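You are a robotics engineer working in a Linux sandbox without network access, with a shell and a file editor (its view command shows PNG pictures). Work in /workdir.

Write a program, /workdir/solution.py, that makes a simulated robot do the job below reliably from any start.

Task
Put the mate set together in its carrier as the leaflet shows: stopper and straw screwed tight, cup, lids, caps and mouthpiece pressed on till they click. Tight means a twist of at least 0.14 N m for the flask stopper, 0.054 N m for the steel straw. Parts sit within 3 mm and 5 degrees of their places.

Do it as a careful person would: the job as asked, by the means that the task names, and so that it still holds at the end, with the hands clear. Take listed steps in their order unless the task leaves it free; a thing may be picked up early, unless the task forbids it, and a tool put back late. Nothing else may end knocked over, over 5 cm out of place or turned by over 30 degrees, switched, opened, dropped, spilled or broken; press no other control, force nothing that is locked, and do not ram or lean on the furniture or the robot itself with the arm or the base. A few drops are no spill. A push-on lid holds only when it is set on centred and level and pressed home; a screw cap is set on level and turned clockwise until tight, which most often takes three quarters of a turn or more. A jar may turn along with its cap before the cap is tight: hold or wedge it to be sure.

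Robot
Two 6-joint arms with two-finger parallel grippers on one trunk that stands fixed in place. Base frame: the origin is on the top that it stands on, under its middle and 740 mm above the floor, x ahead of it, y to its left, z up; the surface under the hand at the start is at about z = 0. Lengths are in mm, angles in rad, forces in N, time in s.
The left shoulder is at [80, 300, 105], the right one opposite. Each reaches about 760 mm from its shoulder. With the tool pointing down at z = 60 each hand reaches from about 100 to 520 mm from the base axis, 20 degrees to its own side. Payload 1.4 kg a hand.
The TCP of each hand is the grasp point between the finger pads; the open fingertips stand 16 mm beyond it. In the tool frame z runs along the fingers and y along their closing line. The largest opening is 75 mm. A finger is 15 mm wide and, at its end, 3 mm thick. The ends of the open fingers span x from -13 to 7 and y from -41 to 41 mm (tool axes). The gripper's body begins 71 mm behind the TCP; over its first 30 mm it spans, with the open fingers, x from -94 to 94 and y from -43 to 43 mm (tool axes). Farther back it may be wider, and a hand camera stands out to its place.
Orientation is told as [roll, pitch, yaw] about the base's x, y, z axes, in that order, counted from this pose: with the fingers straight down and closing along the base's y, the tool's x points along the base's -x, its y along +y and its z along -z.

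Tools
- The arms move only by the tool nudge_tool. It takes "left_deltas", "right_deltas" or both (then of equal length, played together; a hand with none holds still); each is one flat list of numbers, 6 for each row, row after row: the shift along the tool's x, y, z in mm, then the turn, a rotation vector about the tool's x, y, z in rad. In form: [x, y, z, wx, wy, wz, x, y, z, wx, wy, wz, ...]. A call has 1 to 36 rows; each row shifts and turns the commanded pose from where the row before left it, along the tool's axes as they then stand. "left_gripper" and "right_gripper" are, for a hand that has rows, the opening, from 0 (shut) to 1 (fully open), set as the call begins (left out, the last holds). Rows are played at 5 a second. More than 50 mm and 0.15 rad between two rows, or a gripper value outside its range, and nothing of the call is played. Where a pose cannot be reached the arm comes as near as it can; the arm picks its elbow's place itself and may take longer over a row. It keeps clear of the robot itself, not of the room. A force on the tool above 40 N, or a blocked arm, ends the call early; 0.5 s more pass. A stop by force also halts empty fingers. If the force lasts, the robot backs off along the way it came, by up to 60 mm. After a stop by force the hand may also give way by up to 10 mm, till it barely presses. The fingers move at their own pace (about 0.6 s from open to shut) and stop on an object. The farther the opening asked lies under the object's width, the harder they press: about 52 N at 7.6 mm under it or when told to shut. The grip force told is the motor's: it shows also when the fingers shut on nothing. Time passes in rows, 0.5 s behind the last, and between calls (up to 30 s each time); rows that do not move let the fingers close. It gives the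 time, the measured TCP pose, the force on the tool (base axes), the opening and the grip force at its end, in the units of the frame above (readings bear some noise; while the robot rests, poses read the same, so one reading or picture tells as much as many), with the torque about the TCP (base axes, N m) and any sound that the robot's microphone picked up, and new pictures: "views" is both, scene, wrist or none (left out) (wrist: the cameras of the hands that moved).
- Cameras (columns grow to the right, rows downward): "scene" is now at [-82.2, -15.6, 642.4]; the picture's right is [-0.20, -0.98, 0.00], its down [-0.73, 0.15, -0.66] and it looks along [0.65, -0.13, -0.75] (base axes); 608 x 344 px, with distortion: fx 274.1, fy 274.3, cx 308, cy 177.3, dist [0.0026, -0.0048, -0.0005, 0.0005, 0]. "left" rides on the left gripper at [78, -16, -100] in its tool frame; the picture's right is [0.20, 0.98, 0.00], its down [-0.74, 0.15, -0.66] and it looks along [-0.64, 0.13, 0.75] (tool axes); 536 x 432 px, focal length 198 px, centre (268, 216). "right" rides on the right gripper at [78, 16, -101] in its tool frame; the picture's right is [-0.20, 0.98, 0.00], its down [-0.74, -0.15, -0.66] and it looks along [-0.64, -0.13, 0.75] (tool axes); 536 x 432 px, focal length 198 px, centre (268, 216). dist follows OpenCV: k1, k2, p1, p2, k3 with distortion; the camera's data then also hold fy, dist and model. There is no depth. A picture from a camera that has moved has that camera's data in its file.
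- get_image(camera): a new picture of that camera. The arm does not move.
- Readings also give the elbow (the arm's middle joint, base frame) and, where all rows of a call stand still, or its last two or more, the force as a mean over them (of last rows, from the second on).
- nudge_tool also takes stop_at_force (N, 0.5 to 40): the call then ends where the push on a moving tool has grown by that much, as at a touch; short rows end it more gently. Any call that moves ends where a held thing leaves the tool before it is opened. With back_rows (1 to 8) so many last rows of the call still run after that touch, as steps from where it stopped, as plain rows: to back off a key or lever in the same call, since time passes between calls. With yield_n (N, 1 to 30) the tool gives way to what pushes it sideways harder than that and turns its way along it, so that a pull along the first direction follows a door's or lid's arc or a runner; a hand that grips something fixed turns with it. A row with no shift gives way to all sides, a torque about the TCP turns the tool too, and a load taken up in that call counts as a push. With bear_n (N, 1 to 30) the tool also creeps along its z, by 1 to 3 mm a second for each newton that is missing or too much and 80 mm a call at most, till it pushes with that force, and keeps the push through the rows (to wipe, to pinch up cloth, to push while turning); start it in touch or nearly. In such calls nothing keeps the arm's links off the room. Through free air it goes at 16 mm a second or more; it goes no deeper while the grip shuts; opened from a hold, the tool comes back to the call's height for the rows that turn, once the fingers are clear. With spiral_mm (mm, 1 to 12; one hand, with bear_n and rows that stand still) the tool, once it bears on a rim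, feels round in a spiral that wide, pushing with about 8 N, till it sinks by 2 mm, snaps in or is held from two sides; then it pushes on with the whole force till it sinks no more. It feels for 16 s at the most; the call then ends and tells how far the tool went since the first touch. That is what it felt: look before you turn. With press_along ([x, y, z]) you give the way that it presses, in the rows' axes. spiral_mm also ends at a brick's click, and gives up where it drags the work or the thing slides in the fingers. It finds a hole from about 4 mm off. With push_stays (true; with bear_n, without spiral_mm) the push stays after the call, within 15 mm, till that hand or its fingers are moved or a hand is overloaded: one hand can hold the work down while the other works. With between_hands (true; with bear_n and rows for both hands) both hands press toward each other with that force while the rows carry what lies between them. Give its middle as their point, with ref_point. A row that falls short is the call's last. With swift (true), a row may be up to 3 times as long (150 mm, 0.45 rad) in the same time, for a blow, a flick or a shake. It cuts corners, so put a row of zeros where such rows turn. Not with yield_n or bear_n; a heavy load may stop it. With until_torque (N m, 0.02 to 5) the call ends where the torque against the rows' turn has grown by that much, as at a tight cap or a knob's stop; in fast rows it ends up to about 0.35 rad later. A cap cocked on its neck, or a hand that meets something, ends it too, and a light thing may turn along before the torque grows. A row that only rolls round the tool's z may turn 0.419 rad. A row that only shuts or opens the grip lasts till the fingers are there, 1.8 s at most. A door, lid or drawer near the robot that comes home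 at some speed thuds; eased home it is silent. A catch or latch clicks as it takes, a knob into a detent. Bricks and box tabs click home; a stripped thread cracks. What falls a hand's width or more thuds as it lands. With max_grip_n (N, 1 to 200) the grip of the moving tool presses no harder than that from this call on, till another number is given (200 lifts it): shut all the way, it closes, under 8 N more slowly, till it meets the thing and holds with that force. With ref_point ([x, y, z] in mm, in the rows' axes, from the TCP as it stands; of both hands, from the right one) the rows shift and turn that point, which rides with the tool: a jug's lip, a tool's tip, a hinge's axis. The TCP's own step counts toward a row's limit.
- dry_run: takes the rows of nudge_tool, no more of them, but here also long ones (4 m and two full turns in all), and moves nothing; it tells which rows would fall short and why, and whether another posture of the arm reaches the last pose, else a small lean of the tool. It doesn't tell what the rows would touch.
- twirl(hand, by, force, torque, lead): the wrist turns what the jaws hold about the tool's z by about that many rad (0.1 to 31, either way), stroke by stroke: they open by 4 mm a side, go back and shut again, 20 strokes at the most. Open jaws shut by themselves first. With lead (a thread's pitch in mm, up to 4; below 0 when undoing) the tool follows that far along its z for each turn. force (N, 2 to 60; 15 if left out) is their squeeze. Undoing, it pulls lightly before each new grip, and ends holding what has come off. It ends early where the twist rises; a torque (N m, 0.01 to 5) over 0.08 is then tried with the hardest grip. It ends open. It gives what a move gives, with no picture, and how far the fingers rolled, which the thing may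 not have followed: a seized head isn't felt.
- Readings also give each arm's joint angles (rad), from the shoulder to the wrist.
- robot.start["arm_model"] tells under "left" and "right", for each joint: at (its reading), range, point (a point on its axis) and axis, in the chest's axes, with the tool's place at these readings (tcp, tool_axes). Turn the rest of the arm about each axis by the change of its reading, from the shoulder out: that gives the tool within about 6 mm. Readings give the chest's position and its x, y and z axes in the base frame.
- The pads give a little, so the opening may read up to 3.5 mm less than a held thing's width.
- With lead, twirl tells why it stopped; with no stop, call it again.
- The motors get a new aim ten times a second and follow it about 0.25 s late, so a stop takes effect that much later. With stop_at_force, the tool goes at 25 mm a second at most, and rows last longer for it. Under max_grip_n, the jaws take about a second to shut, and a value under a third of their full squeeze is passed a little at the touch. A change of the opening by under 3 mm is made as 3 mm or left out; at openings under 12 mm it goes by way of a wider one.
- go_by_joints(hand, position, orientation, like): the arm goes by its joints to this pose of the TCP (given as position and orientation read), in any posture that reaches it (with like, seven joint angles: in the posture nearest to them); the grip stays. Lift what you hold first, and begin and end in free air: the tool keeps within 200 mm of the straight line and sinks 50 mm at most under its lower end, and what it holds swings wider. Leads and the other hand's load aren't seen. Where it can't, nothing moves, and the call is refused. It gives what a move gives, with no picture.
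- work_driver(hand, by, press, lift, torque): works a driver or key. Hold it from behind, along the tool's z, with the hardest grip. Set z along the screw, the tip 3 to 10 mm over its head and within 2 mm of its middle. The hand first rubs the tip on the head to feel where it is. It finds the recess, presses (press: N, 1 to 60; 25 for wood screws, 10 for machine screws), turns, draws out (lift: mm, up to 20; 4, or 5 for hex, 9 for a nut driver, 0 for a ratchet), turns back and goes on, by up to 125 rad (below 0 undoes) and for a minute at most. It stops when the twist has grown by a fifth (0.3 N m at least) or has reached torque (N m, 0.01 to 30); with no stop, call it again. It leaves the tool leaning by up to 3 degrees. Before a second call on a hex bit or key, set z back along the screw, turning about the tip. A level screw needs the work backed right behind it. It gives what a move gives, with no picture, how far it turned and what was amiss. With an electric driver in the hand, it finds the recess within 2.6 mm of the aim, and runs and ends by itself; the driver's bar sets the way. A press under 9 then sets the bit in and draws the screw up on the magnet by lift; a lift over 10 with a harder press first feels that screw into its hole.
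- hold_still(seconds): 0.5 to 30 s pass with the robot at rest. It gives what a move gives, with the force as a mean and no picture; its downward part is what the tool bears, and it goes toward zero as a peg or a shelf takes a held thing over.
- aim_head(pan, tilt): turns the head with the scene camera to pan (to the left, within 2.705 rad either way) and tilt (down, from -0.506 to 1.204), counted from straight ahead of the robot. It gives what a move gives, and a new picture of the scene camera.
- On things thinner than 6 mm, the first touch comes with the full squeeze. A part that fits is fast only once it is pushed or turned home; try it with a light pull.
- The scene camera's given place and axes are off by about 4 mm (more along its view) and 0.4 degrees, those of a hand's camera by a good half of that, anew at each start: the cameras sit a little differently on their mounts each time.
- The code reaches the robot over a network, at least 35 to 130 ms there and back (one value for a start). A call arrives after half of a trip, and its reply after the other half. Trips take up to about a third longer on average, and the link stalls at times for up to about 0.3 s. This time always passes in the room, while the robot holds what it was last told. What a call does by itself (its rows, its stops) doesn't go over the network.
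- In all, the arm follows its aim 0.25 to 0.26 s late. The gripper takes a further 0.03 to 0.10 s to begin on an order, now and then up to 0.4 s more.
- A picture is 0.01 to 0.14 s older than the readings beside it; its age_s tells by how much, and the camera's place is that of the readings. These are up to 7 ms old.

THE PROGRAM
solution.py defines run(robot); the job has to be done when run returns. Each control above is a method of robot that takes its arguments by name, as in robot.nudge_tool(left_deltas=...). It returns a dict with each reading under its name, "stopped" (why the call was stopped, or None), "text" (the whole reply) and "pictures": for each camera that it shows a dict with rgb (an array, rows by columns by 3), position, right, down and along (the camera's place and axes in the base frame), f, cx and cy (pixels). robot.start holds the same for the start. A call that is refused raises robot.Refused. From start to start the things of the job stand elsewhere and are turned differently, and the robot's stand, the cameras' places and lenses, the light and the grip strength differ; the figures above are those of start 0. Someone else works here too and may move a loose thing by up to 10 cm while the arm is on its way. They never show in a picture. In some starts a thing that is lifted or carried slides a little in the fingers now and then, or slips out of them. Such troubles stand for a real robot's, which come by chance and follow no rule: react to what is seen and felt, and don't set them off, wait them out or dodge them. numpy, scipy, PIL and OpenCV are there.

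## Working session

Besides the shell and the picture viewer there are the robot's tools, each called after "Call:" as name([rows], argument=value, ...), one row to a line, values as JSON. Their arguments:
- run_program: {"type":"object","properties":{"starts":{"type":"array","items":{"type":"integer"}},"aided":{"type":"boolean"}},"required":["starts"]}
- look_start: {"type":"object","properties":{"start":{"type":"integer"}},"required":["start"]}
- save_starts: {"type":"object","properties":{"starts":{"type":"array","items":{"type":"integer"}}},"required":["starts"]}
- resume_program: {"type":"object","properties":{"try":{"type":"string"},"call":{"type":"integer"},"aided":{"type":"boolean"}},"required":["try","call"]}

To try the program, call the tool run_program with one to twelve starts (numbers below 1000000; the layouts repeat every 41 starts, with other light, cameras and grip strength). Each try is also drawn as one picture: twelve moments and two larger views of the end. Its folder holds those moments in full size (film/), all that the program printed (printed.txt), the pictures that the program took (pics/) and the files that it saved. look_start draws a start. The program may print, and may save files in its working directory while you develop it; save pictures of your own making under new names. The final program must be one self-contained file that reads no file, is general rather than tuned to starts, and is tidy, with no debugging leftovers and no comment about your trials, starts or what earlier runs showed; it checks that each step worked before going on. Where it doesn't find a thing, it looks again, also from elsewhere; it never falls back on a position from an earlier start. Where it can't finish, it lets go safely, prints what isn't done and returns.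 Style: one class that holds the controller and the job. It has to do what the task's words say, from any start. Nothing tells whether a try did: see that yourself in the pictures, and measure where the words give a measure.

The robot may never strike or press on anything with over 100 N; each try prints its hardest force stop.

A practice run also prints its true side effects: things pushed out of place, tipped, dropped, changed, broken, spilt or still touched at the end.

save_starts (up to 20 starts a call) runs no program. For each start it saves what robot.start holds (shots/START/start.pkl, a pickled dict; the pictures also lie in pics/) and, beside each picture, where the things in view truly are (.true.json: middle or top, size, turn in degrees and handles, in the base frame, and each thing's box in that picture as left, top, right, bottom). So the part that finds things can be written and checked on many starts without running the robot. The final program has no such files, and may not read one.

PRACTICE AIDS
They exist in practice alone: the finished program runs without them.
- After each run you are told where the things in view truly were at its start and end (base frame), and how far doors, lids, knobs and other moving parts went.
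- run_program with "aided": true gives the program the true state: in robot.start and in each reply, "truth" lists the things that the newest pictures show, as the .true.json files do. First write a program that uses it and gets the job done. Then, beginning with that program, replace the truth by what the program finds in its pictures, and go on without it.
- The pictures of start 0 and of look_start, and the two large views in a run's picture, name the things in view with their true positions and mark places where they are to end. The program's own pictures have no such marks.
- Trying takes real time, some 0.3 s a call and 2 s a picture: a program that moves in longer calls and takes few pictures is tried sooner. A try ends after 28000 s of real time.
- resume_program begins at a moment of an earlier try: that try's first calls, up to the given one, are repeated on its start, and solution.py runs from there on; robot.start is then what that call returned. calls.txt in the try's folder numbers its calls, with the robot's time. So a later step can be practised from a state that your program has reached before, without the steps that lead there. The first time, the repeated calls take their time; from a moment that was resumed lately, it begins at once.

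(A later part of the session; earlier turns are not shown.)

```bash
cd /workdir && cat src/25_pictures.py src/30_state.py 
```

```text
# ---------------------------------------------------------------------------------------------------------- pictures

GAMMA = 2.2


def ramp(value, start, end):
    return np.clip((value - start) / (end - start), 0, 1)


def stuff_odds(image, field):
    """For each stuff, how well each pixel's colour suits it; the table serves to balance the white."""
    image = image + 6
    light = image.sum(-1)
    pale = image[::3, ::3][light[::3, ::3] > np.median(light)]
    white = np.median(pale / pale.sum(-1, keepdims=True), 0) * np.median(pale.sum(-1)) / [1.05, 1, 0.91]
    hue, depth, value = cv2.split(cv2.cvtColor((image / white).astype(np.float32), cv2.COLOR_RGB2HSV))
    hue = (hue + 30) % 360 - 30

    vivid = ramp(depth + 0.8 * value, 1.02, 1.14)

    def tint(low, high, soft):
        return ramp(hue, low - soft, low) * ramp(hue, high + soft, high)

    around = cv2.medianBlur((100 * value).clip(0, 255).astype(np.uint8), 15) / 100 + 0.01
    odds = {"edge": field[..., 0] + field[..., 2],
            "speck": cv2.dilate(ramp(value / around, 0.9, 0.55), np.ones((3, 3))),
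            "white": ramp(depth, 0.45, 0.3) * ramp(value, 0.35, 0.5),
            "black": ramp(value, 0.55, 0.35) * ramp(depth * value, 0.2, 0.12),
            "red": tint(-5, 16, 4) * ramp(depth, 0.3, 0.5) * ramp(value, 0.2, 0.35),
            "green": tint(70, 130, 16) * ramp(depth, 0.12, 0.28),
            "yellow": tint(30 + 10 * np.minimum(depth, 0.6), 46, 2.5) * vivid * ramp(depth, 0.12, 0.22)
            * ramp(value + ramp(depth, 0.7, 0.9) * ramp(hue, 44, 40) / 4, 0.5, 0.75),
            "blue": tint(188, 210, 10) * ramp(depth, 0.1, 0.25) * ramp(value, 0.3, 0.45),
            "olive": tint(40, 55, 4) * ramp(depth, 0.3, 0.48) * ramp(value, 0.95, 0.75),
            "brass": tint(30, 46, 5) * ramp(depth, 0.35, 0.6),
            "teak": tint(10, 26, 4) * ramp(depth, 0.22, 0.42),
            "pine": tint(28.5, 33, 3) * vivid * ramp(depth, 0.2, 0.35)}
    return np.array([odds.get(stuff, np.ones_like(value)) for stuff in STUFFS], np.float32)


def edge_field(image):
    """The products of the picture's gradients, which saturate at a clear edge."""
    dx, dy = (cv2.Sobel(image, cv2.CV_32F, *order, scale=1 / 8) for order in ((1, 0), (0, 1)))
    field = np.dstack([(dx * dx).sum(-1), (dx * dy).sum(-1), (dy * dy).sum(-1)])
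    return field / (field[..., :1] + field[..., 2:] + (3 + 0.012 * image.sum(-1, keepdims=True)) ** 2)


def new_view(camera, picture):
    """A picture made ready for fitting; its mount is the camera's told place."""
    image = cv2.GaussianBlur(picture["rgb"].astype(np.float32), (0, 0), 0.6)
    light = cv2.GaussianBlur((picture["rgb"].astype(np.float32) / 255) ** GAMMA, (0, 0), 0.6)
    field = edge_field(image)
    told = frame(picture["position"], squared_up(np.array([picture[key] for key in ("right", "down", "along")]).T))
    return SimpleNamespace(
        camera=camera, mount=told, image=image, light=light, odds=stuff_odds(image, field), field=field,
        focal=np.array([picture["f"], picture.get("fy", picture["f"])]), centre=np.array([picture["cx"], picture["cy"]]) - 0.5,
        warp=picture.get("dist"), spread={}, weight=1.0 if camera in HANDS else 0.5, size=np.array(image.shape[1::-1]))


def pixels(view, points):
    """Where points, given in the camera's frame, show in the picture."""
    flat = points[..., :2] / np.maximum(points[..., 2:], 1)
    if view.warp is not None:
        k1, k2, p1, p2 = view.warp[:4]
        squared = np.minimum(np.sum(flat ** 2, -1, keepdims=True), 3)
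        flat = flat * (1 + squared * (k1 + k2 * squared) + 2 * flat @ [[p2], [p1]]) + squared * [p2, p1]
    return flat * view.focal + view.centre


def in_picture(view, points):
    at = pixels(view, points)
    return (points[..., 2] > 25) & (at > 4).all(-1) & (at < view.size - 5).all(-1)


def sampled(image, places):
    flat = places.reshape(-1, places.shape[-2], 2).astype(np.float32)
    values = [cv2.remap(image, flat[k:k + 30000], None, cv2.INTER_LINEAR, borderMode=cv2.BORDER_REPLICATE)
              for k in range(0, len(flat), 30000)]
    return np.concatenate(values).reshape(places.shape[:-1] + image.shape[2:])


def traced(view, samples, t):
    """Edge samples of a thing at the frame t in the camera's frame, as they show in the picture.

    Gives their pixels, normals, pixel shifts per shift and turn of the thing, and the stuffs ahead and behind.
    """
    points = samples[:, :3]
    at = pixels(view, to_world(t, points))
    steps = [np.broadcast_to(axis, points.shape) for axis in np.eye(3)] + [np.cross(axis, points) for axis in np.eye(3)]
    rates = np.stack([(pixels(view, to_world(t, points + 0.001 * step)) - at) / 0.001 for step in steps], -1)
    normal = unit(np.einsum("nij,nj->ni", rates[..., :3], samples[:, 3:6]))[:, ::-1] * [1, -1]
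    stuffs = np.zeros((len(points), 2), int)
    for face in (0, 1):
        behind = np.einsum("ni,nij,nj->n", normal, rates[..., :3], samples[:, 9 + 6 * face:12 + 6 * face]) < 0
        rows = np.arange(len(points)), behind.astype(int)
        stuffs[rows] = np.maximum(stuffs[rows], samples[:, 18 + face])
    return SimpleNamespace(at=at, normal=normal, rates=rates, stuffs=stuffs)


def suiting(odds, trace, places, inset):
    """How well the colours on both sides of edges at these places suit the trace, and how much they set them off."""
    suits, sets_off = np.ones(places.shape[:-1], np.float32), np.zeros(places.shape[:-1], np.float32)
    for side, sign in enumerate((1, -1)):
        for stuff in np.unique(trace.stuffs[:, side]):
            if stuff > STUFFS.index("mirror"):
                rows = trace.stuffs[:, side] == stuff
                inside, outside = (sampled(odds[stuff], places[..., rows, :] + way * inset * trace.normal[rows]) for way in (sign, -sign))
                suits[..., rows] *= 0.15 + 0.85 * inside
                sets_off[..., rows] += (inside - outside) * (trace.stuffs[rows, 1 - side] != stuff)
    return suits, sets_off


def blurred(view, trace, blur):
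    """The edge field and the odds of the trace's stuffs, spread so that a rough place still scores."""
    blur = 1.35 ** round(np.log(blur) / np.log(1.35))
    if view.spread.get("blur") != blur:
        view.spread = {"blur": blur, "field": cv2.GaussianBlur(view.field, (0, 0), blur) * (1 + blur / 4)}
    for stuff in set(trace.stuffs.ravel()) - set(view.spread):
        view.spread[stuff] = cv2.GaussianBlur(view.odds[stuff], (0, 0), 0.6 * blur)
    return view.spread["field"], view.spread


def edge_scores(field, odds, trace, places, inset):
    """How well the picture bears out each edge of a trace at these places."""
    x, y = trace.normal.T
    across = np.c_[x * x - 0.7 * y * y, 3.4 * x * y, y * y - 0.7 * x * x].astype(np.float32)
    suits, sets_off = suiting(odds, trace, places, inset)
    return np.einsum("...ni,ni->...n", sampled(field, places), across) * suits + 0.5 * sets_off


def rough_step(view, trace, spread, rng):
    """The shift and turn, likely under the covariance spread, that best lays a trace on the picture's edges."""
    values, vectors = np.linalg.eigh(spread)
    root = vectors * np.sqrt(np.maximum(values, 0))
    _, reach, axes = np.linalg.svd(np.einsum("ni,nij->nj", trace.normal, trace.rates) @ root, full_matrices=False)
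    root, reach = root @ axes.T, reach / np.sqrt(len(trace.at)) + 1e-6
    blur, weight = max(reach[0] / 4, 1.0), 3 * min(len(trace.at), 40) ** 0.7
    tries = np.r_[np.zeros((1, 6)), 1.3 * rng.normal(size=(int(min(150 * reach[0], 1500)), 6))]
    for _ in range(int(np.log(blur) / np.log(1.35)) + 4):
        places = trace.at + np.einsum("nij,kj->kni", trace.rates, tries @ root.T)
        score = weight * edge_scores(*blurred(view, trace, blur), trace, places, 0.8 + blur).mean(1) - 0.5 * (tries ** 2).sum(1)
        best = tries[np.argsort(-score)[:12]]
        tries = np.r_[best, np.repeat(best, 20, 0) + rng.normal(size=(240, 6)) * np.minimum(0.7 * blur / reach, 0.6)]
        blur = max(blur / 1.35, 0.8)
    return root @ best[0]


def nearest_edges(view, trace, reach):
    """Offsets along the normals to the best edges near a trace, and how far each can be trusted."""
    offsets = np.arange(-reach - 1, reach + 1.1, 0.5)
    places = trace.at + offsets[:, None, None] * trace.normal
    along = trace.normal[:, ::-1] * [1, -1]
    light = sum(sampled(view.light, places + k * along) for k in (-1, 0, 1)) / 3
    colours = 255 * light ** (1 / GAMMA)
    slope = np.linalg.norm(colours[2:] - colours[:-2], axis=-1)
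    clear = slope ** 2 / (slope ** 2 + (3 + 0.012 * colours[1:-1].sum(-1)) ** 2)
    slope = np.linalg.norm(light[2:] - light[:-2], axis=-1) * 255
    suits, sets_off = suiting(view.odds, trace, places[2:-2], 1.5)
    before, peak, after = slope[:-2], slope[1:-1], slope[2:]
    trust = (peak >= before) & (peak > after)
    trust = trust * clear[1:-1] * suits * np.sqrt(peak / (slope.max(0) + 1e-6))
    pick = np.argmax(trust * (1 + sets_off) * np.exp(-0.5 * (offsets[2:-2, None] / reach) ** 2), 0), np.arange(len(trace.at))
    bend = np.minimum(before - 2 * peak + after, -1e-6)[pick]
    return offsets[2:-2][pick[0]] + 0.25 * np.clip((before - after)[pick] / bend, -1, 1), trust[pick]


def behind_balls(centres, radii, eye, points):
    rays, centres = points - eye, centres - eye
    length = np.linalg.norm(rays, axis=1, keepdims=True)
    ahead = (rays / length) @ centres.T
    nearest = np.clip(ahead, 0, length)
    return (np.sum(centres ** 2, 1) - 2 * nearest * ahead + nearest ** 2 < radii ** 2).any(1)

class Setback(Exception):
    """A step did not work out."""


class MateSetJob:
    """The controller and the job."""

    def __init__(self, robot):
        self.robot = robot
        self.rng = np.random.default_rng(0)
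        self.mean, self.cov, self.slots = np.zeros(0), np.zeros((0, 0)), {}
        self.things, self.missed, self.sounds, self.views, self.way_back = {}, set(), set(), [], None
        self.joints, self.opening, self.aim, self.mounts = {}, {}, {}, {}
        self.lag = {hand: np.zeros(6) for hand in HANDS}
        for hand in HANDS:
            self.add_unknowns((hand, "offset"), np.array([1.3, 1.2, 1.5, 2.0, 1.0, 2.5]) * DEG)
            self.add_unknowns((hand, "sag"), np.array([0, 0.25, 0.5, 0.6, 0.2, 0]) * DEG)
            self.add_unknowns((hand, "play"), PLAY)
            self.add_unknowns((hand, "base"), [7, 7, 7])
            self.add_unknowns((hand, "camera"), [1.7, 1.7, 2.9] + [0.18 * DEG] * 3)
        self.add_unknowns(("scene", "camera"), [4, 4, 7] + [0.45 * DEG] * 3)
        self.take_reading(robot.start)
        for hand in HANDS:
            self.aim[hand] = self.read_frame(hand)

    # ------------------------------------------------------------------------------------------------- the estimate

    def add_unknowns(self, key, spread):
        """Gives the filter unknowns with mean zero and this spread, in place of earlier ones under the same key."""
        if key not in self.slots:
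            self.slots[key] = slice(len(self.mean), len(self.mean) + len(spread))
            self.mean, self.cov = np.pad(self.mean, (0, len(spread))), np.pad(self.cov, (0, len(spread)))
        slot = self.slots[key]
        self.mean[slot] = self.cov[slot, :] = self.cov[:, slot] = 0
        self.loosen(key, spread)

    def loosen(self, key, spread):
        slot = self.slots[key]
        self.cov[slot, slot] += np.diag(np.square(spread))

    def unknowns(self, key, state=None):
        return (self.mean if state is None else state)[..., self.slots[key]]

    def put(self, name, t, spread, parent=None):
        """Records that a thing is at the frame t and moves with the parent, a hand or another thing."""
        self.things[name] = SimpleNamespace(parent=parent, local=np.linalg.inv(self.where(parent)) @ t)
        self.add_unknowns(name, spread)
        self.missed.discard(name)

    def where(self, name, state=None):
        """The true frame of a hand or a thing."""
        if name is None:
            return np.eye(4)
        if name in HANDS:
            q = self.joints[name]
            t = link_frames(name, q + self.joint_errors(name, q, state))[3]
            t[..., :3, 3] += self.unknowns((name, "base"), state)
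            return t
        thing = self.things[name]
        return self.where(thing.parent, state) @ thing.local @ displaced(self.unknowns(name, state))

    def joint_errors(self, hand, q, state=None):
        offset, sag, play = (self.unknowns((hand, key), state) for key in ("offset", "sag", "play"))
        return offset + play + sag * gravity_loads(q)

    def true_joints(self, hand, t):
        return joint_angles(hand, frame(-self.unknowns((hand, "base"))) @ t)

    def read_joints(self, hand, t):
        """The joint angles that read when the tool is truly at the frames t."""
        q = self.true_joints(hand, t)
        return q - self.joint_errors(hand, q - self.joint_errors(hand, q))

    def command_for(self, hand, t, push=0.0):
        """The frames to command so that the tool truly comes to the frames t, and pushes down there."""
        q = self.read_joints(hand, t)
        return link_frames(hand, q + self.lag[hand] + push * deflections(hand, q))[3]

    def family(self, name):
        """A thing and all that moves with it."""
        return [name] + [member for child, thing in self.things.items() if thing.parent == name for member in self.family(child)]

    def held(self, hand):
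        return next((name for name, thing in self.things.items() if thing.parent == hand), None)

    def read_frame(self, hand):
        axes = Rotation.from_euler("xyz", self.reading[hand + "_orientation"]).as_matrix() @ FINGERS_DOWN
        return frame(self.reading[hand + "_position"], axes)

    def take_reading(self, reply):
        """Takes in a reply; the play of a joint is forgotten as the joint moves."""
        self.reading = reply
        self.sounds.update(re.findall("[a-z]+", reply.get("heard") or ""))
        for hand in HANDS:
            q = joint_angles(hand, self.read_frame(hand))
            kept = np.exp(-np.abs(q - self.joints.get(hand, q)).max() / 0.25)
            slot = self.slots[hand, "play"]
            self.mean[slot] *= kept
            self.cov[slot, :] *= kept
            self.cov[:, slot] *= kept
            self.loosen((hand, "play"), PLAY * np.sqrt(1 - kept ** 2))
            self.joints[hand], self.opening[hand] = q, reply[hand + "_opening"]
        return reply
```

```bash
cd /workdir && cat src/40_motion.py src/55_plans.py
```

```text
    # -------------------------------------------------------------------------------------------------------- moving

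    def play(self, hand, rows, opening=None, **options):
        """Plays rows in as many calls as they need."""
        if opening is not None:
            options[hand + "_gripper"] = float(np.clip(opening / WIDEST, 0, 1))
        for first in range(0, len(rows), 36):
            options[hand + "_deltas"] = [float(v) for v in np.ravel(rows[first:first + 36])]
            reply = self.take_reading(self.robot.nudge_tool(**options))
            if reply["stopped"] or any("out of reach" in key for key in reply):
                self.aim[hand] = self.read_frame(hand)
                return False
        return True

    def command(self, hand, aims, stride=35.0, rest=1, **options):
        """Shifts the commanded frame through the aims; tells whether it got to the last one unstopped."""
        rows = []
        for aim in aims:
            step = np.linalg.inv(self.aim[hand]) @ aim
            turn = rotation_vector(step[:3, :3])
            count = int(max(np.linalg.norm(step[:3, 3]) / stride, np.linalg.norm(turn) / 0.14)) + 1
            rows += [np.r_[Rotation.from_rotvec(-turn * k / count).apply(step[:3, 3]), turn] / count for k in range(count)]
            self.aim[hand] = aim
        return self.play(hand, rows + [np.zeros(6)] * rest, **options)

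    def move(self, hand, t, push=0.0, **options):
        """Moves the tool straight to a true frame, where it is to push down so hard."""
        return self.command(hand, [self.command_for(hand, t, push)], **options)

    def settle(self, hand, t, point=(0, 0, 0), within=0.6, tries=4):
        """Comes down to a true frame, each time from the same side, till the joints' lag is known at a point of the tool."""
        goal = self.read_joints(hand, t)
        back = self.read_joints(hand, frame(11 * UP) @ t) - goal
        back = np.copysign(np.maximum(np.abs(back), BACKLASH), back + 1e-4)
        for attempt in range(tries):
            self.command(hand, link_frames(hand, goal + self.lag[hand] + np.outer([1, 0.8, 0.45, 0.2, 0.06, 0], back))[3], rest=2)
            miss = (to_world(self.where(hand), point) - to_world(t, point)) * [1, 1, 0.5]
            if np.linalg.norm(miss) < within or attempt == tries - 1:
                return np.linalg.norm(miss)
            self.lag[hand] += np.clip(goal - self.joints[hand], -0.03, 0.03) * (0.7 if attempt else 1)

    def set_fingers(self, hand, opening, **options):
        self.play(hand, np.zeros((2, 6)), opening=opening, **options)

    # ------------------------------------------------------------------------------------------------------ planning

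    def balls(self, hand, q, opening, load=None):
        """Centres, radii and girths of the balls that cover an arm at the true joint angles q, its load last."""
        tool = hand_balls(hand, opening)
        girth = np.zeros(0)
        if load is not None:
            tool, girth = np.r_[tool, np.c_[load[:, :3], np.full(len(load), 4.0)]], load[:, 3]
        groups = ARM_BALLS + (tool,)
        centres = np.concatenate([group[:, :3] @ np.swapaxes(t[..., :3, :3], -1, -2) + t[..., None, :3, 3]
                                  for group, t in zip(groups, link_frames(hand, q))], -2)
        radii = np.concatenate([group[:, 3] for group in groups])
        return centres + self.unknowns((hand, "base")), radii, np.pad(girth, (len(radii) - len(girth), 0))

    def load_of(self, name, grip):
        """Level discs (x, y, z, radius), in the tool frame, that cover a thing at the frame grip in that frame."""
        shape = SHAPES[name]
        heights = np.linspace(3, shape.height - 3, int(shape.height / 12) + 2)
        return np.c_[to_world(grip, heights[:, None] * UP), np.full(len(heights), shape.radius - 3)]

    def present_load(self, hand):
        name = self.held(hand)
        return name and self.load_of(name, np.linalg.inv(self.where(hand)) @ self.where(name))

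    def arm_prisms(self, hand, t=None, opening=None, margin=8.0):
        """An arm as obstacles, where it is or with its tool at the frame t."""
        q = self.true_joints(hand, self.where(hand) if t is None else t)
        centres, radii, girths = self.balls(hand, q, self.opening[hand] if opening is None else opening, self.present_load(hand))
        return [prism(x, y, z + 0.85 * r, 0.9 * r + g, foot=z - 0.85 * r) for (x, y, z), r, g in zip(centres, radii + margin, girths)]

    def thing_prisms(self, name, t=None):
        t = self.where(name) if t is None else t
        prisms = []
        for x, y, _, _, length, width, radius, _, top in SHAPES[name].prisms:
            x, y, top = to_world(t, [x, y, top])
            prisms.append(prism(x, y, top, radius, length, width, heading(t)))
        return prisms

    def obstacles(self, hand=None, without=()):
        """The things that no hand holds and, for a given hand, the other arm."""
        prisms = [p for name, thing in self.things.items() if name not in without and thing.parent not in HANDS
                  for p in self.thing_prisms(name)]
        return prisms + (self.arm_prisms(OTHER[hand]) if hand else [])

    def room(self, hand, t, opening, prisms, load=None, enough=40.0, push=0.0):
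        """The least gap between an arm with its tool at the frames t and all else; negative where out of reach.

        The gaps of fingers and load count in full, the others 6 mm less; a joint near its end counts like a gap.
        """
        q = self.true_joints(hand, t.reshape(-1, 4, 4))
        read = q - self.joint_errors(hand, q)
        angles = np.array([q, read, read + push * deflections(hand, read) if push else read])
        slack = np.minimum(angles - JOINT_LOW, JOINT_HIGH - angles).min((0, 2))
        room = np.minimum((slack - 0.02) * 250, enough)
        alive = np.flatnonzero(room > 0)
        if len(alive):
            centres, radii, girths = self.balls(hand, q[alive], opening, load)
            first = sum(map(len, ARM_BALLS))
            bulky = girths == 0
            bulky[first:first + 2 * len(FINGER_BALLS)] = False
            radii = radii + 6 * bulky
            gaps = np.where(bulky, centres[..., 2] - radii, enough)
            gaps = np.minimum(gaps, prism_gaps(centres, radii, girths, prisms, enough))
            upper = len(ARM_BALLS[0])
            gaps[:, upper:] = np.minimum(gaps[:, upper:], prism_gaps(
                centres[:, upper:], radii[upper:], girths[upper:], FIXTURES, enough))
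            own = np.linalg.norm(centres[:, first::2, None] - centres[:, None, :upper], axis=-1)
            own = (own - (radii + girths)[first::2, None] - radii[:upper]).min((1, 2))
            room[alive] = np.minimum.reduce([room[alive], gaps.min(1), own + 6])
        return room.reshape(t.shape[:-2])

    def route(self, hand, start, goal, opening, prisms, load, patience=900):
        """Corner poses of a way that keeps clear of everything, or None; a load keeps its tilt and stays low."""
        start, goal = np.array(start, float), np.array(goal, float)
        for pose in (start, goal):
            outward = np.arctan2(pose[1] - arm_base(hand)[1], pose[0] - 60)
            pose[3] = outward + wrapped(pose[3] - outward)
        scale = np.array([1, 1, 1, 130, 150])
        ends = self.room(hand, tool_frame([start, goal]), opening, prisms, load)

        def merit(way, pitch):
            marks = np.r_[0, np.cumsum(np.linalg.norm(np.diff(way, axis=0) * scale, axis=1) + 1e-6)]
            along = np.union1d(np.arange(0, marks[-1], pitch), marks)
            poses = np.stack([np.interp(along, marks, column) for column in way.T], -1)
            wanted = np.minimum(np.minimum(ends[0] - 2 + 0.15 * along, ends[1] - 2 + 0.15 * (marks[-1] - along)), 30)
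            short = (wanted - self.room(hand, tool_frame(poses), opening, prisms, load))
            if np.any(short > np.maximum(0.7 * wanted, 1)):
                return -1000 - short.max()
            return -max(short.max(), 0) - 0.02 * marks[-1] - (0 if load is None else 0.05 * poses[:, 2].max())

        def lifted(pose, height, tilt):
            return np.r_[pose[:2], max(pose[2], height), pose[3], pose[4] if load is not None else max(pose[4], tilt)]

        ways = [np.array([start, lifted(start, height, tilt), lifted(goal, height, tilt), goal])
                for height, tilt in ((0, 0), (90, 0), (130, 0.1), (170, 0.3), (210, 0.45), (250, 0.6), (290, 0.75))]
        ways.append(np.linspace(start, goal, 4))
        ranked = sorted(((merit(way, 25), k) for k, way in enumerate(ways)), reverse=True)
        for trial in range(patience):
            if trial % 30 == 0 and ranked[0][0] > -1000 and (trial >= 60 or ranked[0][0] > -30):
                score, k = ranked.pop(0)
                if merit(ways[k], 7) > score - 6:
                    return ways[k]
            way = ways[ranked[min(int(self.rng.exponential(2 + trial / 60)), len(ranked) - 1)][1]].copy()
            if len(way) == 4:
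                way = np.insert(way, 2, way[1:3].mean(0), axis=0)
            sway = np.array([70, 70, 45, 0.4, 0.2 * (load is None)]) * self.rng.choice([0.3, 1, 1.6])
            way[1:4] += self.rng.normal(size=(3, 5)) * sway * (self.rng.random((3, 1)) < 0.6)
            way[1:4, 2] = np.maximum(way[1:4, 2], min(start[2], goal[2]))
            ways.append(way)
            ranked = sorted(ranked + [(merit(way, 25), len(ways) - 1)], reverse=True)
        return None

    def travel(self, hand, goal, opening=None):
        """Takes a hand to a pose by a clear way, and sets the fingers as it starts."""
        way = self.route(hand, pose_of(self.where(hand)), goal, self.opening[hand] if opening is None else opening,
                         self.obstacles(hand), self.present_load(hand))
        if way is None:
            raise Setback(f"no clear way for the {hand} hand")
        stride = 22 if self.held(hand) else 36
        poses = []
        for a, b in zip(way[:-1], way[1:]):
            length = np.linalg.norm((b - a) * [1, 1, 1, 260, 260])
            if length > 1:
                share = np.linspace(0, 1, int(length / stride) + 3)[1:, None]
                poses += list(a + (b - a) * (0.5 * share + 0.5 * share ** 2 * (3 - 2 * share)))
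        self.lag[hand] = np.zeros(6)
        aims = self.command_for(hand, tool_frame(poses or way[-1:]))
        if not self.command(hand, aims, stride=48, opening=opening):
            raise Setback(f"the {hand} hand was stopped on its way")

    def rise(self, hand, height):
        """Lifts a hand straight up, tilting it no more than its wrist needs."""
        pose = pose_of(self.where(hand))
        poses = []
        for z in np.arange(pose[2] + 12, height + 12, 12):
            options = np.tile(pose, (40, 1))
            options[:, 2], options[:, 4] = z, pose[4] + np.arange(40) * 0.03
            reachable = self.room(hand, tool_frame(options), WIDEST, []) > 3
            if reachable.any():
                pose = options[np.argmax(reachable)]
                poses.append(pose)
        if poses:
            self.command(hand, self.command_for(hand, tool_frame(poses)))

    def park(self, hand):
        """Takes a hand to its own side, where it hides little and is out of the other's way."""
        pose = np.array([130, 540 * HANDS[hand], 290, 1.25 * HANDS[hand], 0.7])
        if np.linalg.norm(self.where(hand)[:3, 3] - pose[:3]) > 50:
            self.travel(hand, pose)

    def viewpoints(self, hand, target, prisms, near=140.0, far=260.0, low=0.15, high=1.0):
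        """Poses from which a hand's camera sees the target clear of its own fingers, with its places there."""
        count = 6000
        bearing, dip = self.rng.uniform(-np.pi, np.pi, count), self.rng.uniform(low, high, count)
        sight = np.c_[np.cos(dip) * np.cos(bearing), np.cos(dip) * np.sin(bearing), -np.sin(dip)]
        lens = target - sight * self.rng.uniform(near, far, (count, 1))
        poses = np.c_[np.zeros((count, 3)), bearing + self.rng.uniform(-0.7, 0.7, count), self.rng.uniform(0, 1.4, count)]
        camera = tool_frame(poses) @ MOUNTS[hand]
        poses[:, :3] = lens - camera[:, :3, 3]
        seen = np.einsum("nij,ni->nj", camera[:, :3, :3], sight)
        column, row = seen[:, 0] / seen[:, 2], seen[:, 1] / seen[:, 2]
        good = (seen[:, 2] > 0) & (np.abs(column) < 0.7) & (row > -0.7) & (row < -0.4) & (poses[:, 2] > 50)
        poses, lens = poses[good], lens[good]
        good = self.room(hand, tool_frame(poses), WIDEST, prisms, enough=20) >= 15
        return poses[good], lens[good]


    # --------------------------------------------------------------------------------------------- choosing the grips

    def grasp_poses(self, hand, name, t):
        """Poses, by tilt and by yaw, with the TCP on the axis of a part at the frame t."""
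        outward = np.arctan2(*(t[:3, 3] - arm_base(hand))[1::-1])
        point = to_world(t, [0, 0, PARTS[name].grip[0]])
        return np.array([[[*point, outward + yaw, tilt] for yaw in SWINGS] for tilt in TILTS])

    def spread_for(self, name):
        """The opening with which the fingers come to a part and leave it."""
        return min(PARTS[name].grip[1] + 16, WIDEST)

    def lift_of(self, name):
        """How far a part is lifted when it is picked: out of its holder, and till the open fingers clear its top."""
        return max(SHAPES[name].height - PARTS[name].grip[0] + 30, 35)

    def grasp_merits(self, hand, name, t, seated=False):
        """Grasp poses and their merits: the room that they leave, there and lifted, and the ease of the wrist."""
        poses, part = self.grasp_poses(hand, name, t), PARTS[name]
        prisms = np.array(self.obstacles(without=[name, part.base if seated else name]))
        prisms[prisms[:, 8] < t[2, 3] + 2, 8] -= 7
        lift, push = max(self.lift_of(name), seated * (part.depth + 25)), FIRMEST * (seated and part.fit == "push")
        room = np.minimum(self.room(hand, tool_frame(poses), self.spread_for(name), prisms, enough=14, push=push),
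                          self.room(hand, tool_frame(poses + [0, 0, lift, 0, 0]), self.spread_for(name), prisms, enough=14))
        ease = -4 * np.abs(poses[..., 4] - part.tilt) - 1.2 * np.abs(SWINGS - 0.7 * (seated and part.fit == "screw"))
        return poses, np.where(room > 3, room + ease, -99)

    def legs(self, hand, name, start, spot=None):
        """The ways in which a hand can take a part from the frame start to its seat or to a spot, the best first."""
        part, seated = PARTS[name], spot is None
        picks, first = self.grasp_merits(hand, name, start)
        if first.max() < -50:
            return []
        end = self.where(part.base) @ part.seat if seated else spot
        places, second = self.grasp_merits(hand, name, end, seated)
        merits = first[:, :, None] + second[:, None, :] + 2 * np.minimum(first[:, :, None], second[:, None, :])
        if name == "filter" and seated:
            turn = places[:, None, :, 3] - picks[:, :, None, 3] - heading(end) + heading(start)
            merits[np.abs(wrapped(turn, np.pi)) > 0.11] = -999
        legs = []
        for tilt, table in enumerate(merits):
            a, b = np.unravel_index(np.argmax(table), table.shape)
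            if table[a, b] > -50:
                goal = part if seated else SimpleNamespace(base=None, seat=spot, depth=0.0, rest=0.0)
                legs.append(SimpleNamespace(merit=table[a, b] / 4, hand=hand, pick=picks[tilt, a], place=places[tilt, b], goal=goal))
        return sorted(legs, key=lambda leg: -leg.merit)

    def passable(self, name, leg):
        """Whether there is a clear way for a leg's load."""
        height, width = PARTS[name].grip
        load = self.load_of(name, np.linalg.inv(tool_frame(leg.pick)) @ frame(leg.pick[:3] - height * UP))
        start, goal = leg.pick + [0, 0, self.lift_of(name), 0, 0], leg.place + [0, 0, leg.goal.depth + 14, 0, 0]
        return self.route(leg.hand, start, goal, width, self.obstacles(without=[name]), load, 200) is not None

    def free_spots(self, name):
        """Frames of some roomy places on the table for a part, apart from each other."""
        spots = np.array([[x, y, 5] for x in range(140, 520, 30) for y in range(-360, 361, 30)], float)
        gaps = prism_gaps(spots, SHAPES[name].radius, 0, self.obstacles(without=[name]) + FIXTURES, 70)
        order = np.argsort(0.1 * np.linalg.norm(spots - [300, 0, 0], axis=1) - gaps)
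        chosen = []
        for spot in spots[order][gaps[order] > 20]:
            if len(chosen) < 12 and all(np.linalg.norm(spot - other) > 55 for other in chosen):
                chosen.append(spot)
        return [standing(*spot[:2], yaw) for spot in chosen for yaw in np.arange(0, np.pi, 0.8 if name == "filter" else 4)]

    def plan(self, name):
        """The next leg of a part's way to its seat: straight there, or to a free spot from which it gets there."""
        start = self.where(name)
        direct = sorted((leg for hand in HANDS for leg in self.legs(hand, name, start)), key=lambda leg: -leg.merit)
        direct = next((leg for leg in direct[:6] if self.passable(name, leg)), None)
        if direct and (direct.merit > 5 or name in STORED):
            return direct
        relays = []
        for spot in self.free_spots(name) if name != "straw" else []:
            onward = max((leg.merit for hand in HANDS for leg in self.legs(hand, name, spot)), default=-99)
            relays += [(min(leg.merit, onward) + 0.1 * (leg.merit + onward), leg) for hand in HANDS if onward > -50
                       for leg in self.legs(hand, name, start, spot)[:2]]
        for merit, leg in sorted(relays, key=lambda pair: -pair[0])[:12]:
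            if (not direct or merit > direct.merit + 5) and self.passable(name, leg):
                return leg
        if not direct:
            raise Setback(f"no way to bring the {name} to its place")
        return direct

    def sweep(self, hand, name, prisms):
        """The best stroke by which a hand can turn a part on its seat; its turn is zero if there is none."""
        poses = self.grasp_poses(hand, name, self.where(name))
        room = np.minimum(*(self.room(hand, tool_frame(poses + [0, 0, z, 0, 0]), PARTS[name].grip[1] + 12, prisms, enough=10, push=push)
                            for z, push in ((-PARTS[name].rest, 10), (20, 0))))
        best = SimpleNamespace(merit=-99, hand=hand, start=None, turn=0, hold=None)
        for row, flags in zip(poses, room > 3):
            run = 0
            for pose, flag, swing in zip(row, flags, SWINGS):
                run = (run + 1) * flag
                turn = (min(run, 11) - 1) * 0.2
                merit = min(turn, 1.6) + 0.2 * turn - 1.5 * abs(pose[4] - PARTS[name].tilt) - 0.1 * abs(swing - turn / 2)
                if run > 2 and merit > best.merit:
                    best.merit, best.start, best.turn = merit, pose, turn
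        return best

    def held_sweeps(self, hand, name):
        """Strokes by which a hand can turn a part while the other one holds the part's base from the side."""
        base, holder = PARTS[name].base, OTHER[hand]
        t, prisms = self.where(base), self.obstacles(without=self.family(base))
        outward = np.arctan2(*(t[:3, 3] - arm_base(holder))[1::-1])
        poses = np.array([[*to_world(t, [0, 0, height]), outward + yaw, tilt]
                          for height in (95, 115, 135) for tilt in np.arange(0.9, 1.75, 0.15) for yaw in SWINGS])
        room = np.min([self.room(holder, tool_frame(poses) @ frame(-back * UP), WIDEST, prisms, enough=12) for back in (0, 25, 55)], 0)
        sweeps = []
        for k in self.rng.permutation(np.flatnonzero(room > 4))[:50]:
            sweep = self.sweep(hand, name, prisms + self.arm_prisms(holder, tool_frame(poses[k]), WIDEST))
            sweep.hold, sweep.merit = poses[k], sweep.merit + 3 + room[k] / 20
            sweeps.append(sweep)
        return sweeps
```

```bash
cd /workdir && cat src/50_seeing.py
```

```text
    # -------------------------------------------------------------------------------------------------------- seeing

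    def view_from(self, camera, picture):
        """A view, with the robot's parts as they stand in its way."""
        view = new_view(camera, picture)
        if camera in HANDS:
            view.mount = self.mounts.setdefault(camera, np.linalg.inv(self.read_frame(camera)) @ view.mount)
        self.pin(view)
        return view

    def pin(self, view):
        """Notes in a view where its camera and the robot's parts are now thought to be."""
        view.lens = self.lens(view)
        view.robot = self.robot_solids(view.camera)

    def lens(self, view, state=None):
        """The true frame of the camera that took a view."""
        carrier = self.where(view.camera if view.camera in HANDS else None, state)
        return carrier @ view.mount @ displaced(self.unknowns((view.camera, "camera"), state))

    def robot_solids(self, camera):
        """The grippers' blocks and the balls of the robot's other parts that may hide things from a camera."""
        blocks, balls = [], [BODY_BALLS]
        for hand in HANDS:
            t = self.where(hand)
            blocks += [to_world(t, block) for block in hand_blocks(hand, self.opening[hand])]
            centres, radii, _ = self.balls(hand, self.true_joints(hand, t), self.opening[hand])
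            count = len(hand_balls(hand, 0)) + sum(map(len, ARM_BALLS))
            balls.append(np.c_[centres, radii][np.r_[:sum(map(len, ARM_BALLS)), count - (hand != camera):count]])
        return SimpleNamespace(blocks=blocks, planes=[planes_of(block) - [0, 0, 0, 1.2] for block in blocks], balls=np.concatenate(balls))

    def hidden(self, solids, eye, points, without=()):
        """Whether the robot's solids or the things hide these points from the place eye."""
        hidden = behind_balls(solids.balls[:, :3], solids.balls[:, 3], eye, points)
        for planes in solids.planes:
            hidden |= behind_planes(planes, eye, points)
        for name in self.things:
            form, t = SHAPES[name], self.where(name)
            bound = to_world(t, [[0, 0, form.height / 2]]), np.hypot(form.radius, form.height / 2)
            near = np.flatnonzero(behind_balls(*bound, eye, points) & ~hidden)
            if name not in without and len(near):
                hidden[near] = behind_shape(form, to_local(t, eye), to_local(t, points[near]))
        return hidden

    def visible_samples(self, view, name, seen_at, t, without=None):
        """The edge samples that show of a thing at the frame t, which is seen_at in the camera's frame."""
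        form, eye = SHAPES[name], np.linalg.inv(seen_at)[:3, 3]
        samples = contours(form, eye)
        points = samples[:, :3] + 0.3 * unit(samples[:, 6:9] + samples[:, 12:15])
        shown = in_picture(view, to_world(seen_at, points)) & ~behind_shape(form, eye, points)
        if name not in HANDS:
            shown[shown] = ~self.hidden(view.robot, to_world(t, eye), to_world(t, points[shown]), without or [name])
        return samples[shown]

    def visible_trace(self, view, name, seen_at):
        samples = self.visible_samples(view, name, seen_at, self.where(name))
        return traced(view, samples, seen_at) if len(samples) >= 8 else None

    def misfit(self, view, name, seen_at, state):
        """The shift and turn from seen_at to where the state puts a thing in the camera's frame, and its derivative."""
        states = state + np.r_[np.zeros((1, len(state))), 1e-5 * np.eye(len(state))]
        t = np.linalg.inv(self.lens(view, states) @ seen_at) @ self.where(name, states)
        steps = np.c_[t[:, :3, 3], rotation_vector(t[:, :3, :3])]
        return steps[0], (steps[1:] - steps[0]).T / 1e-5

    def fit(self, view, name, slack=0.0):
        """Fits a thing's edges in a view; slack is a shift that it may have made unknown to the filter."""
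        seen_at = np.linalg.inv(self.lens(view)) @ self.where(name)
        trace = self.visible_trace(view, name, seen_at)
        if trace is None:
            return None
        _, rates = self.misfit(view, name, seen_at, self.mean)
        spread = rates @ self.cov @ rates.T + np.diag(np.square([0.3 + slack] * 3 + [0.002 + slack / 100] * 3))
        start, step = seen_at, rough_step(view, trace, spread, self.rng)
        for reach in (3, 2, 2):
            seen_at = start @ displaced(step)
            trace = self.visible_trace(view, name, seen_at)
            if trace is None:
                return None
            offsets, trust = nearest_edges(view, trace, reach)
            outward = (trace.stuffs[:, 0] == 0) * 1.0 - (trace.stuffs[:, 1] == 0)
            rates = np.c_[np.einsum("ni,nij->nj", trace.normal, trace.rates), outward]
            change, prior = np.zeros(7), np.pad(np.linalg.inv(spread), (0, 1)) + np.diag([0] * 6 + [1 / 0.25 ** 2])
            for width in (1.5, 1.0, 0.7, 0.6):
                weights = trust / (1 + ((offsets - rates @ change) / width) ** 2) ** 2 / 0.4 ** 2 / np.sqrt(1 + len(trust) / 15)
                information, pull = rates.T * weights @ rates, rates.T * weights @ offsets
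                change = np.linalg.solve(information + prior, pull - prior @ np.r_[step, 0])
            step = step + change[:6]
        shared = information[:6, 6] / (information[6, 6] + prior[6, 6])
        agreeing = np.minimum(trust * 2, 1) * ramp(np.abs(offsets - rates @ change), 1.2, 0.6)
        surprise = np.sqrt(step @ prior[:6, :6] @ step)
        return SimpleNamespace(seen_at=seen_at, information=information[:6, :6] - np.outer(shared, information[6, :6]),
                               pull=pull[:6] - shared * pull[6], support=agreeing.mean(), count=len(trust),
                               good=agreeing.mean() > 0.5 + 2 / len(trust) and surprise < 5,
                               surprise=surprise, trace=trace, agreeing=agreeing)

    def absorb(self, view, name, fit):
        """Updates the filter with a fit."""
        floor = np.diag(np.square([0.08 + 0.0006 * np.linalg.norm(fit.seen_at[:3, 3])] * 3 + [0.1 * DEG] * 3))
        soften = np.linalg.inv(np.eye(6) + fit.information @ floor)
        information, pull, state = soften @ fit.information, soften @ fit.pull, self.mean
        for _ in range(2):
            step, rates = self.misfit(view, name, fit.seen_at, state)
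            gain = self.cov @ rates.T @ np.linalg.inv(np.eye(6) + information @ rates @ self.cov @ rates.T)
            state = self.mean + gain @ (pull - information @ (step + rates @ (self.mean - state)))
        cov = self.cov - gain @ information @ rates @ self.cov
        self.mean, self.cov = state, (cov + cov.T) / 2

    def observe(self, view, names=None):
        """Fits the things in a view, the plainest first, and takes in the fits that are borne out."""
        def plainness(name):
            return SHAPES[name].radius * SHAPES[name].height / np.sum((self.where(name) - view.lens)[:3, 3] ** 2)

        fits = {}
        for name in names or sorted(self.things, key=plainness, reverse=True):
            fit = fits[name] = self.fit(view, name)
            if fit and fit.good:
                self.absorb(view, name, fit)
                self.pin(view)
                self.missed.discard(name)
            elif fit and fit.count >= 25 and fit.support < GONE and (view.camera in HANDS or name in LANDMARKS):
                self.missed.add(name)
        return {name: fit for name, fit in fits.items() if fit}

    def likely_places(self, name, views, around, count):
        """Scores and frames of places where the views show a thing's colour in its form and at its height."""
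        form, pitch = SHAPES[name], 4.0
        stuff, (x, y, height), sides, out = form.probe
        length, width = max(sides), min(sides)
        low, high = np.array([[0, -800], [780, 800]])
        if around is not None:
            low, high = np.clip(around[:2] + np.array([[-1], [1]]) * (around[2] + 1.5 * form.radius + 20), low, high)
        grid = np.stack(np.meshgrid(*(np.arange(a, b + 1, pitch) for a, b in zip(low, high))), -1)
        votes, voters = np.zeros((2,) + grid.shape[:2], np.float32)
        for view in views:
            eye = view.lens[:3, 3]
            points = np.dstack([grid + out * unit(eye[:2] - grid), np.full(votes.shape, height)])
            ahead = to_local(view.lens, points)
            at = pixels(view, ahead)
            shown = view.weight * in_picture(view, ahead) * sampled(view.free, at)
            votes += shown * sampled(view.odds[STUFFS.index(stuff)], at)
            voters += shown
        votes /= voters + 0.3
        gaps = prism_gaps(np.dstack([grid, np.full(votes.shape, 5)]), 0, 0, self.obstacles(without=self.family(name)) + FIXTURES, 50)
        allowed = gaps > 0.8 * min(form.radius, 25)
        if around is not None:
            allowed &= np.linalg.norm(grid - around[:2], axis=-1) < around[2] + np.hypot(x, y)
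        rim, yaws = min(width, 25) + 6, np.arange(*YAWS[name], 12 / length) if length > width else np.zeros(1)
        reach = int((length + rim) / pitch) + 2
        cells, scores = np.mgrid[-reach:reach + 1, -reach:reach + 1].T * pitch, []
        for yaw in yaws:
            outside = np.linalg.norm(np.maximum(np.abs(cells @ spin(2, yaw)[:2, :2]) - sides + width, 0), axis=-1) - width
            inner, outer = ramp(outside, 2, -2), ramp(outside, 0, 4) * ramp(outside, rim + 4, rim)
            if stuff == "edge":
                inner, outer = ramp(np.abs(outside), 5, 1), ramp(outside, -5, -9) * 1.0
            scores.append(cv2.filter2D(votes, -1, inner / inner.sum() - (0.7 if stuff != "edge" else 1.2) * outer / outer.sum()) * allowed)
        score, yaws = np.max(scores, 0), yaws[np.argmax(scores, 0)]
        peaks = np.argwhere((score >= cv2.dilate(score, np.ones((2 * int(width / pitch) + 3,) * 2))) & (score > 0.02))
        return [(score[row, column], standing(*grid[row, column], yaws[row, column]) @ frame([-x, -y, 0]))
                for row, column in peaks[np.argsort(-score[tuple(peaks.T)])[:count]]]

    def unexplained(self, view, name):
        """A mask of a view that is dim where the robot or a known thing outside the named one's family shows."""
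        mask = np.ones(view.image.shape[:2], np.float32)
        hulls = [(to_world(self.where(other), SHAPES[other].edges[:, :3]), 0.05) for other in set(self.things) - set(self.family(name))]
        balls = view.robot.balls[:, None]
        hulls += [(points, 0.0) for points in view.robot.blocks + list(balls[..., :3] + balls[..., 3:] * CIRCLE @ view.lens[:3, :3].T)]
        for points, value in hulls:
            ahead = to_local(view.lens, points)
            ahead = ahead[ahead[:, 2] > 10]
            if len(ahead) > 2:
                cv2.fillConvexPoly(mask, cv2.convexHull(pixels(view, ahead).clip(-9999, 9999).round().astype(np.int32)), value)
        return cv2.erode(mask, np.ones((3, 3)))

    def best_shift(self, name, views, t, pitch, blur):
        """The score and the frame of the best level shift of a thing from the frame t, judged in all views."""
        shifts = np.c_[np.mgrid[-4:5, -4:5].reshape(2, -1).T * pitch, np.zeros(81)]
        total, weight = np.zeros(81), 0.5
        for view in views:
            seen_at = np.linalg.inv(view.lens) @ t
            samples = self.visible_samples(view, name, seen_at, t, self.family(name))
            if len(samples) >= 8:
                share = view.weight * min(len(samples) / (0.4 * len(SHAPES[name].edges)), 1)
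                samples = samples[::len(samples) // 70 + 1]
                trace = traced(view, samples, seen_at)
                places = pixels(view, to_local(view.lens, to_world(t, samples[:, :3]) + shifts[:, None]))
                free = 0.2 + 0.8 * sampled(view.free, places)
                total += share * (free * edge_scores(*blurred(view, trace, blur), trace, places, 0.5 + blur)).mean(1)
                weight += share * free.mean()
        return total.max() / weight, frame(shifts[np.argmax(total)]) @ t

    def candidates(self, name, views, around=None):
        """Scores and frames of the places where the views may show a thing standing on the table, the best first."""
        form, found = SHAPES[name], []
        pitch, turn = np.clip(form.radius / 6, 2.0, 7), min(10 / form.radius, 0.4)
        for view in views:
            view.free = self.unexplained(view, name)
        yaws = {"carrier": (0, np.pi), "filter": (0, 1.05, 2.1)}.get(name, [0])
        rough = [(vote, *self.best_shift(name, views, t @ standing(0, 0, yaw), pitch, 1.5))
                 for vote, t in self.likely_places(name, views, around, 3 if name == "carrier" else 7) for yaw in yaws]
        for vote, _, t in sorted(rough, key=lambda row: -row[0] - row[1])[:3]:
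            score, t = max((self.best_shift(name, views, t @ standing(0, 0, turn * part), pitch / 3, 0.9)
                            for part in ((-1, -0.5, 0, 0.5, 1) if form.radius > 50 else (0,))), key=lambda pair: pair[0])
            found.append((score + vote, t))
        return sorted(found, key=lambda pair: -pair[0])

    # ------------------------------------------------------------------------------------------------------- finding

    def stand(self, name, t):
        """Records that a thing stands on the table at about the frame t."""
        self.put(name, t, [8, 8, 0.05, 0, 0, 6 / SHAPES[name].radius * bool(SHAPES[name].blocks)])
        for part, place in STORED.items():
            if name == "holder" and part not in self.things:
                self.put(part, t @ place, [0.5, 0.5, 0.5, 0.04, 0.04, 0], name)

    def locate(self, names, views, around=None):
        """Searches the views for things, of those that are alike the plainest first; gives those that it newly placed."""
        placed = []
        for group in ALIKE:
            group = [name for name in group if name in names]
            while group:
                offers = [(score, name, t) for name in group for score, t in self.candidates(name, views, around)[:1]]
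                score, name, t = max(offers, key=lambda offer: offer[0], default=(0, None, None))
                if score < FOUND:
                    break
                group.remove(name)
                if name == "holder":
                    t = max((t, t @ standing(0, 0, np.pi)),
                            key=lambda t: self.best_shift("mouthpiece", views, t @ STORED["mouthpiece"], 2, 1.5)[0])
                marks = np.c_[[0, 60 * (SHAPES[name].radius > 50)], np.zeros((2, 2))]
                if name not in self.things or np.abs(to_world(t, marks) - to_world(self.where(name), marks)).max() > 10:
                    self.stand(name, t)
                    placed.append(name)
                self.missed.discard(name)
        return placed

    def recheck(self, views):
        """Searches for the loose things that were missed, near where they stood; tells whether one was moved."""
        moved = []
        for name in sorted(name for name in self.missed if self.things[name].parent is None):
            spot = self.where(name)[:2, 3]
            found = self.locate([name], views + [self.overview(bearing_of(spot))], np.r_[spot, 130])
            for view in views * len(found):
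                self.observe(view, found)
            moved += found
        return bool(moved)

    def find(self, name):
        """Checks from the head that things stand as they did; a part that does not is looked for till it is found."""
        loose = "holder" if name in STORED and name in self.things and self.things[name].parent == "holder" else name
        if loose in self.things:
            self.observe(self.overview(0.6 * bearing_of(self.where(loose)[:2, 3])))
            if name in self.missed:
                self.missed.add(loose)
            self.recheck([])
            if loose not in self.missed:
                return
        for hand in HANDS:
            self.park(hand)
        views = [self.overview(pan) for pan in (0.45, -0.45)]
        if loose in self.things:
            spot = self.where(loose)[:3, 3] * [1, 1, 0]
            for hand in sorted(HANDS, key=lambda hand: -HANDS[hand] * spot[1]):
                for _ in range(2):
                    poses, _ = self.viewpoints(hand, spot, self.obstacles(hand), 220, 380, 0.6, 1.2)
                    for pose in poses[poses[:, 2] > 200][:1]:
                        self.travel(hand, pose, WIDEST)
                        views += self.snap(hand)
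                        self.observe(views[-1])
                self.park(hand)
                self.locate([loose], views, np.r_[spot[:2], 160])
                if loose not in self.missed:
                    return
        for tour in TOURS:
            views += self.tour(tour)
            self.locate([loose], views)
            if loose in self.things and loose not in self.missed:
                return
        raise Setback(f"the {loose} is not to be found")

    def snap(self, *hands):
        """Views from the cameras of these hands."""
        reply = self.take_reading(self.robot.nudge_tool(views="wrist", **{hand + "_deltas": [0.0] * 6 for hand in hands}))
        return [self.view_from(hand, reply["pictures"][hand]) for hand in hands]

    def overview(self, pan, tilt=0.9):
        return self.view_from("scene", self.take_reading(self.robot.aim_head(pan=pan, tilt=tilt))["pictures"]["scene"])

    def survey(self):
        """Finds all things and, with them as landmarks, the errors of the arms."""
        pictures = self.robot.start["pictures"]
        for hand in HANDS:
            self.observe(self.view_from(hand, pictures[hand]), [hand])
        views = [self.view_from("scene", pictures["scene"])]
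        for hand in HANDS:
            self.rise(hand, 240)
        for hand in HANDS:
            self.park(hand)
        views += [self.overview(pan) for pan in (0.45, -0.45, 0.0)]
        self.locate(LANDMARKS, views)
        for view in views[1:]:
            self.observe(view)
        for view in views:
            view.lens = self.lens(view)
        views += self.tour(TOURS[0])
        self.locate(SHAPES, views)
        for tour in TOURS[1:]:
            missing = [name for group in ALIKE for name in group if name not in self.things]
            if missing:
                views += self.tour(tour)
                self.locate(missing, views)

    def tour(self, poses):
        """Looks over the table with each hand from these poses, given for the left one."""
        views = []
        for hand, side in HANDS.items():
            for pose in np.multiply(poses, [1, side, 1, side, 1]):
                if self.room(hand, tool_frame([pose]), WIDEST, self.obstacles(hand))[0] > 15:
                    self.travel(hand, pose, WIDEST)
                    views += self.snap(hand)
                    self.observe(views[-1])
            self.park(hand)
        return views
```

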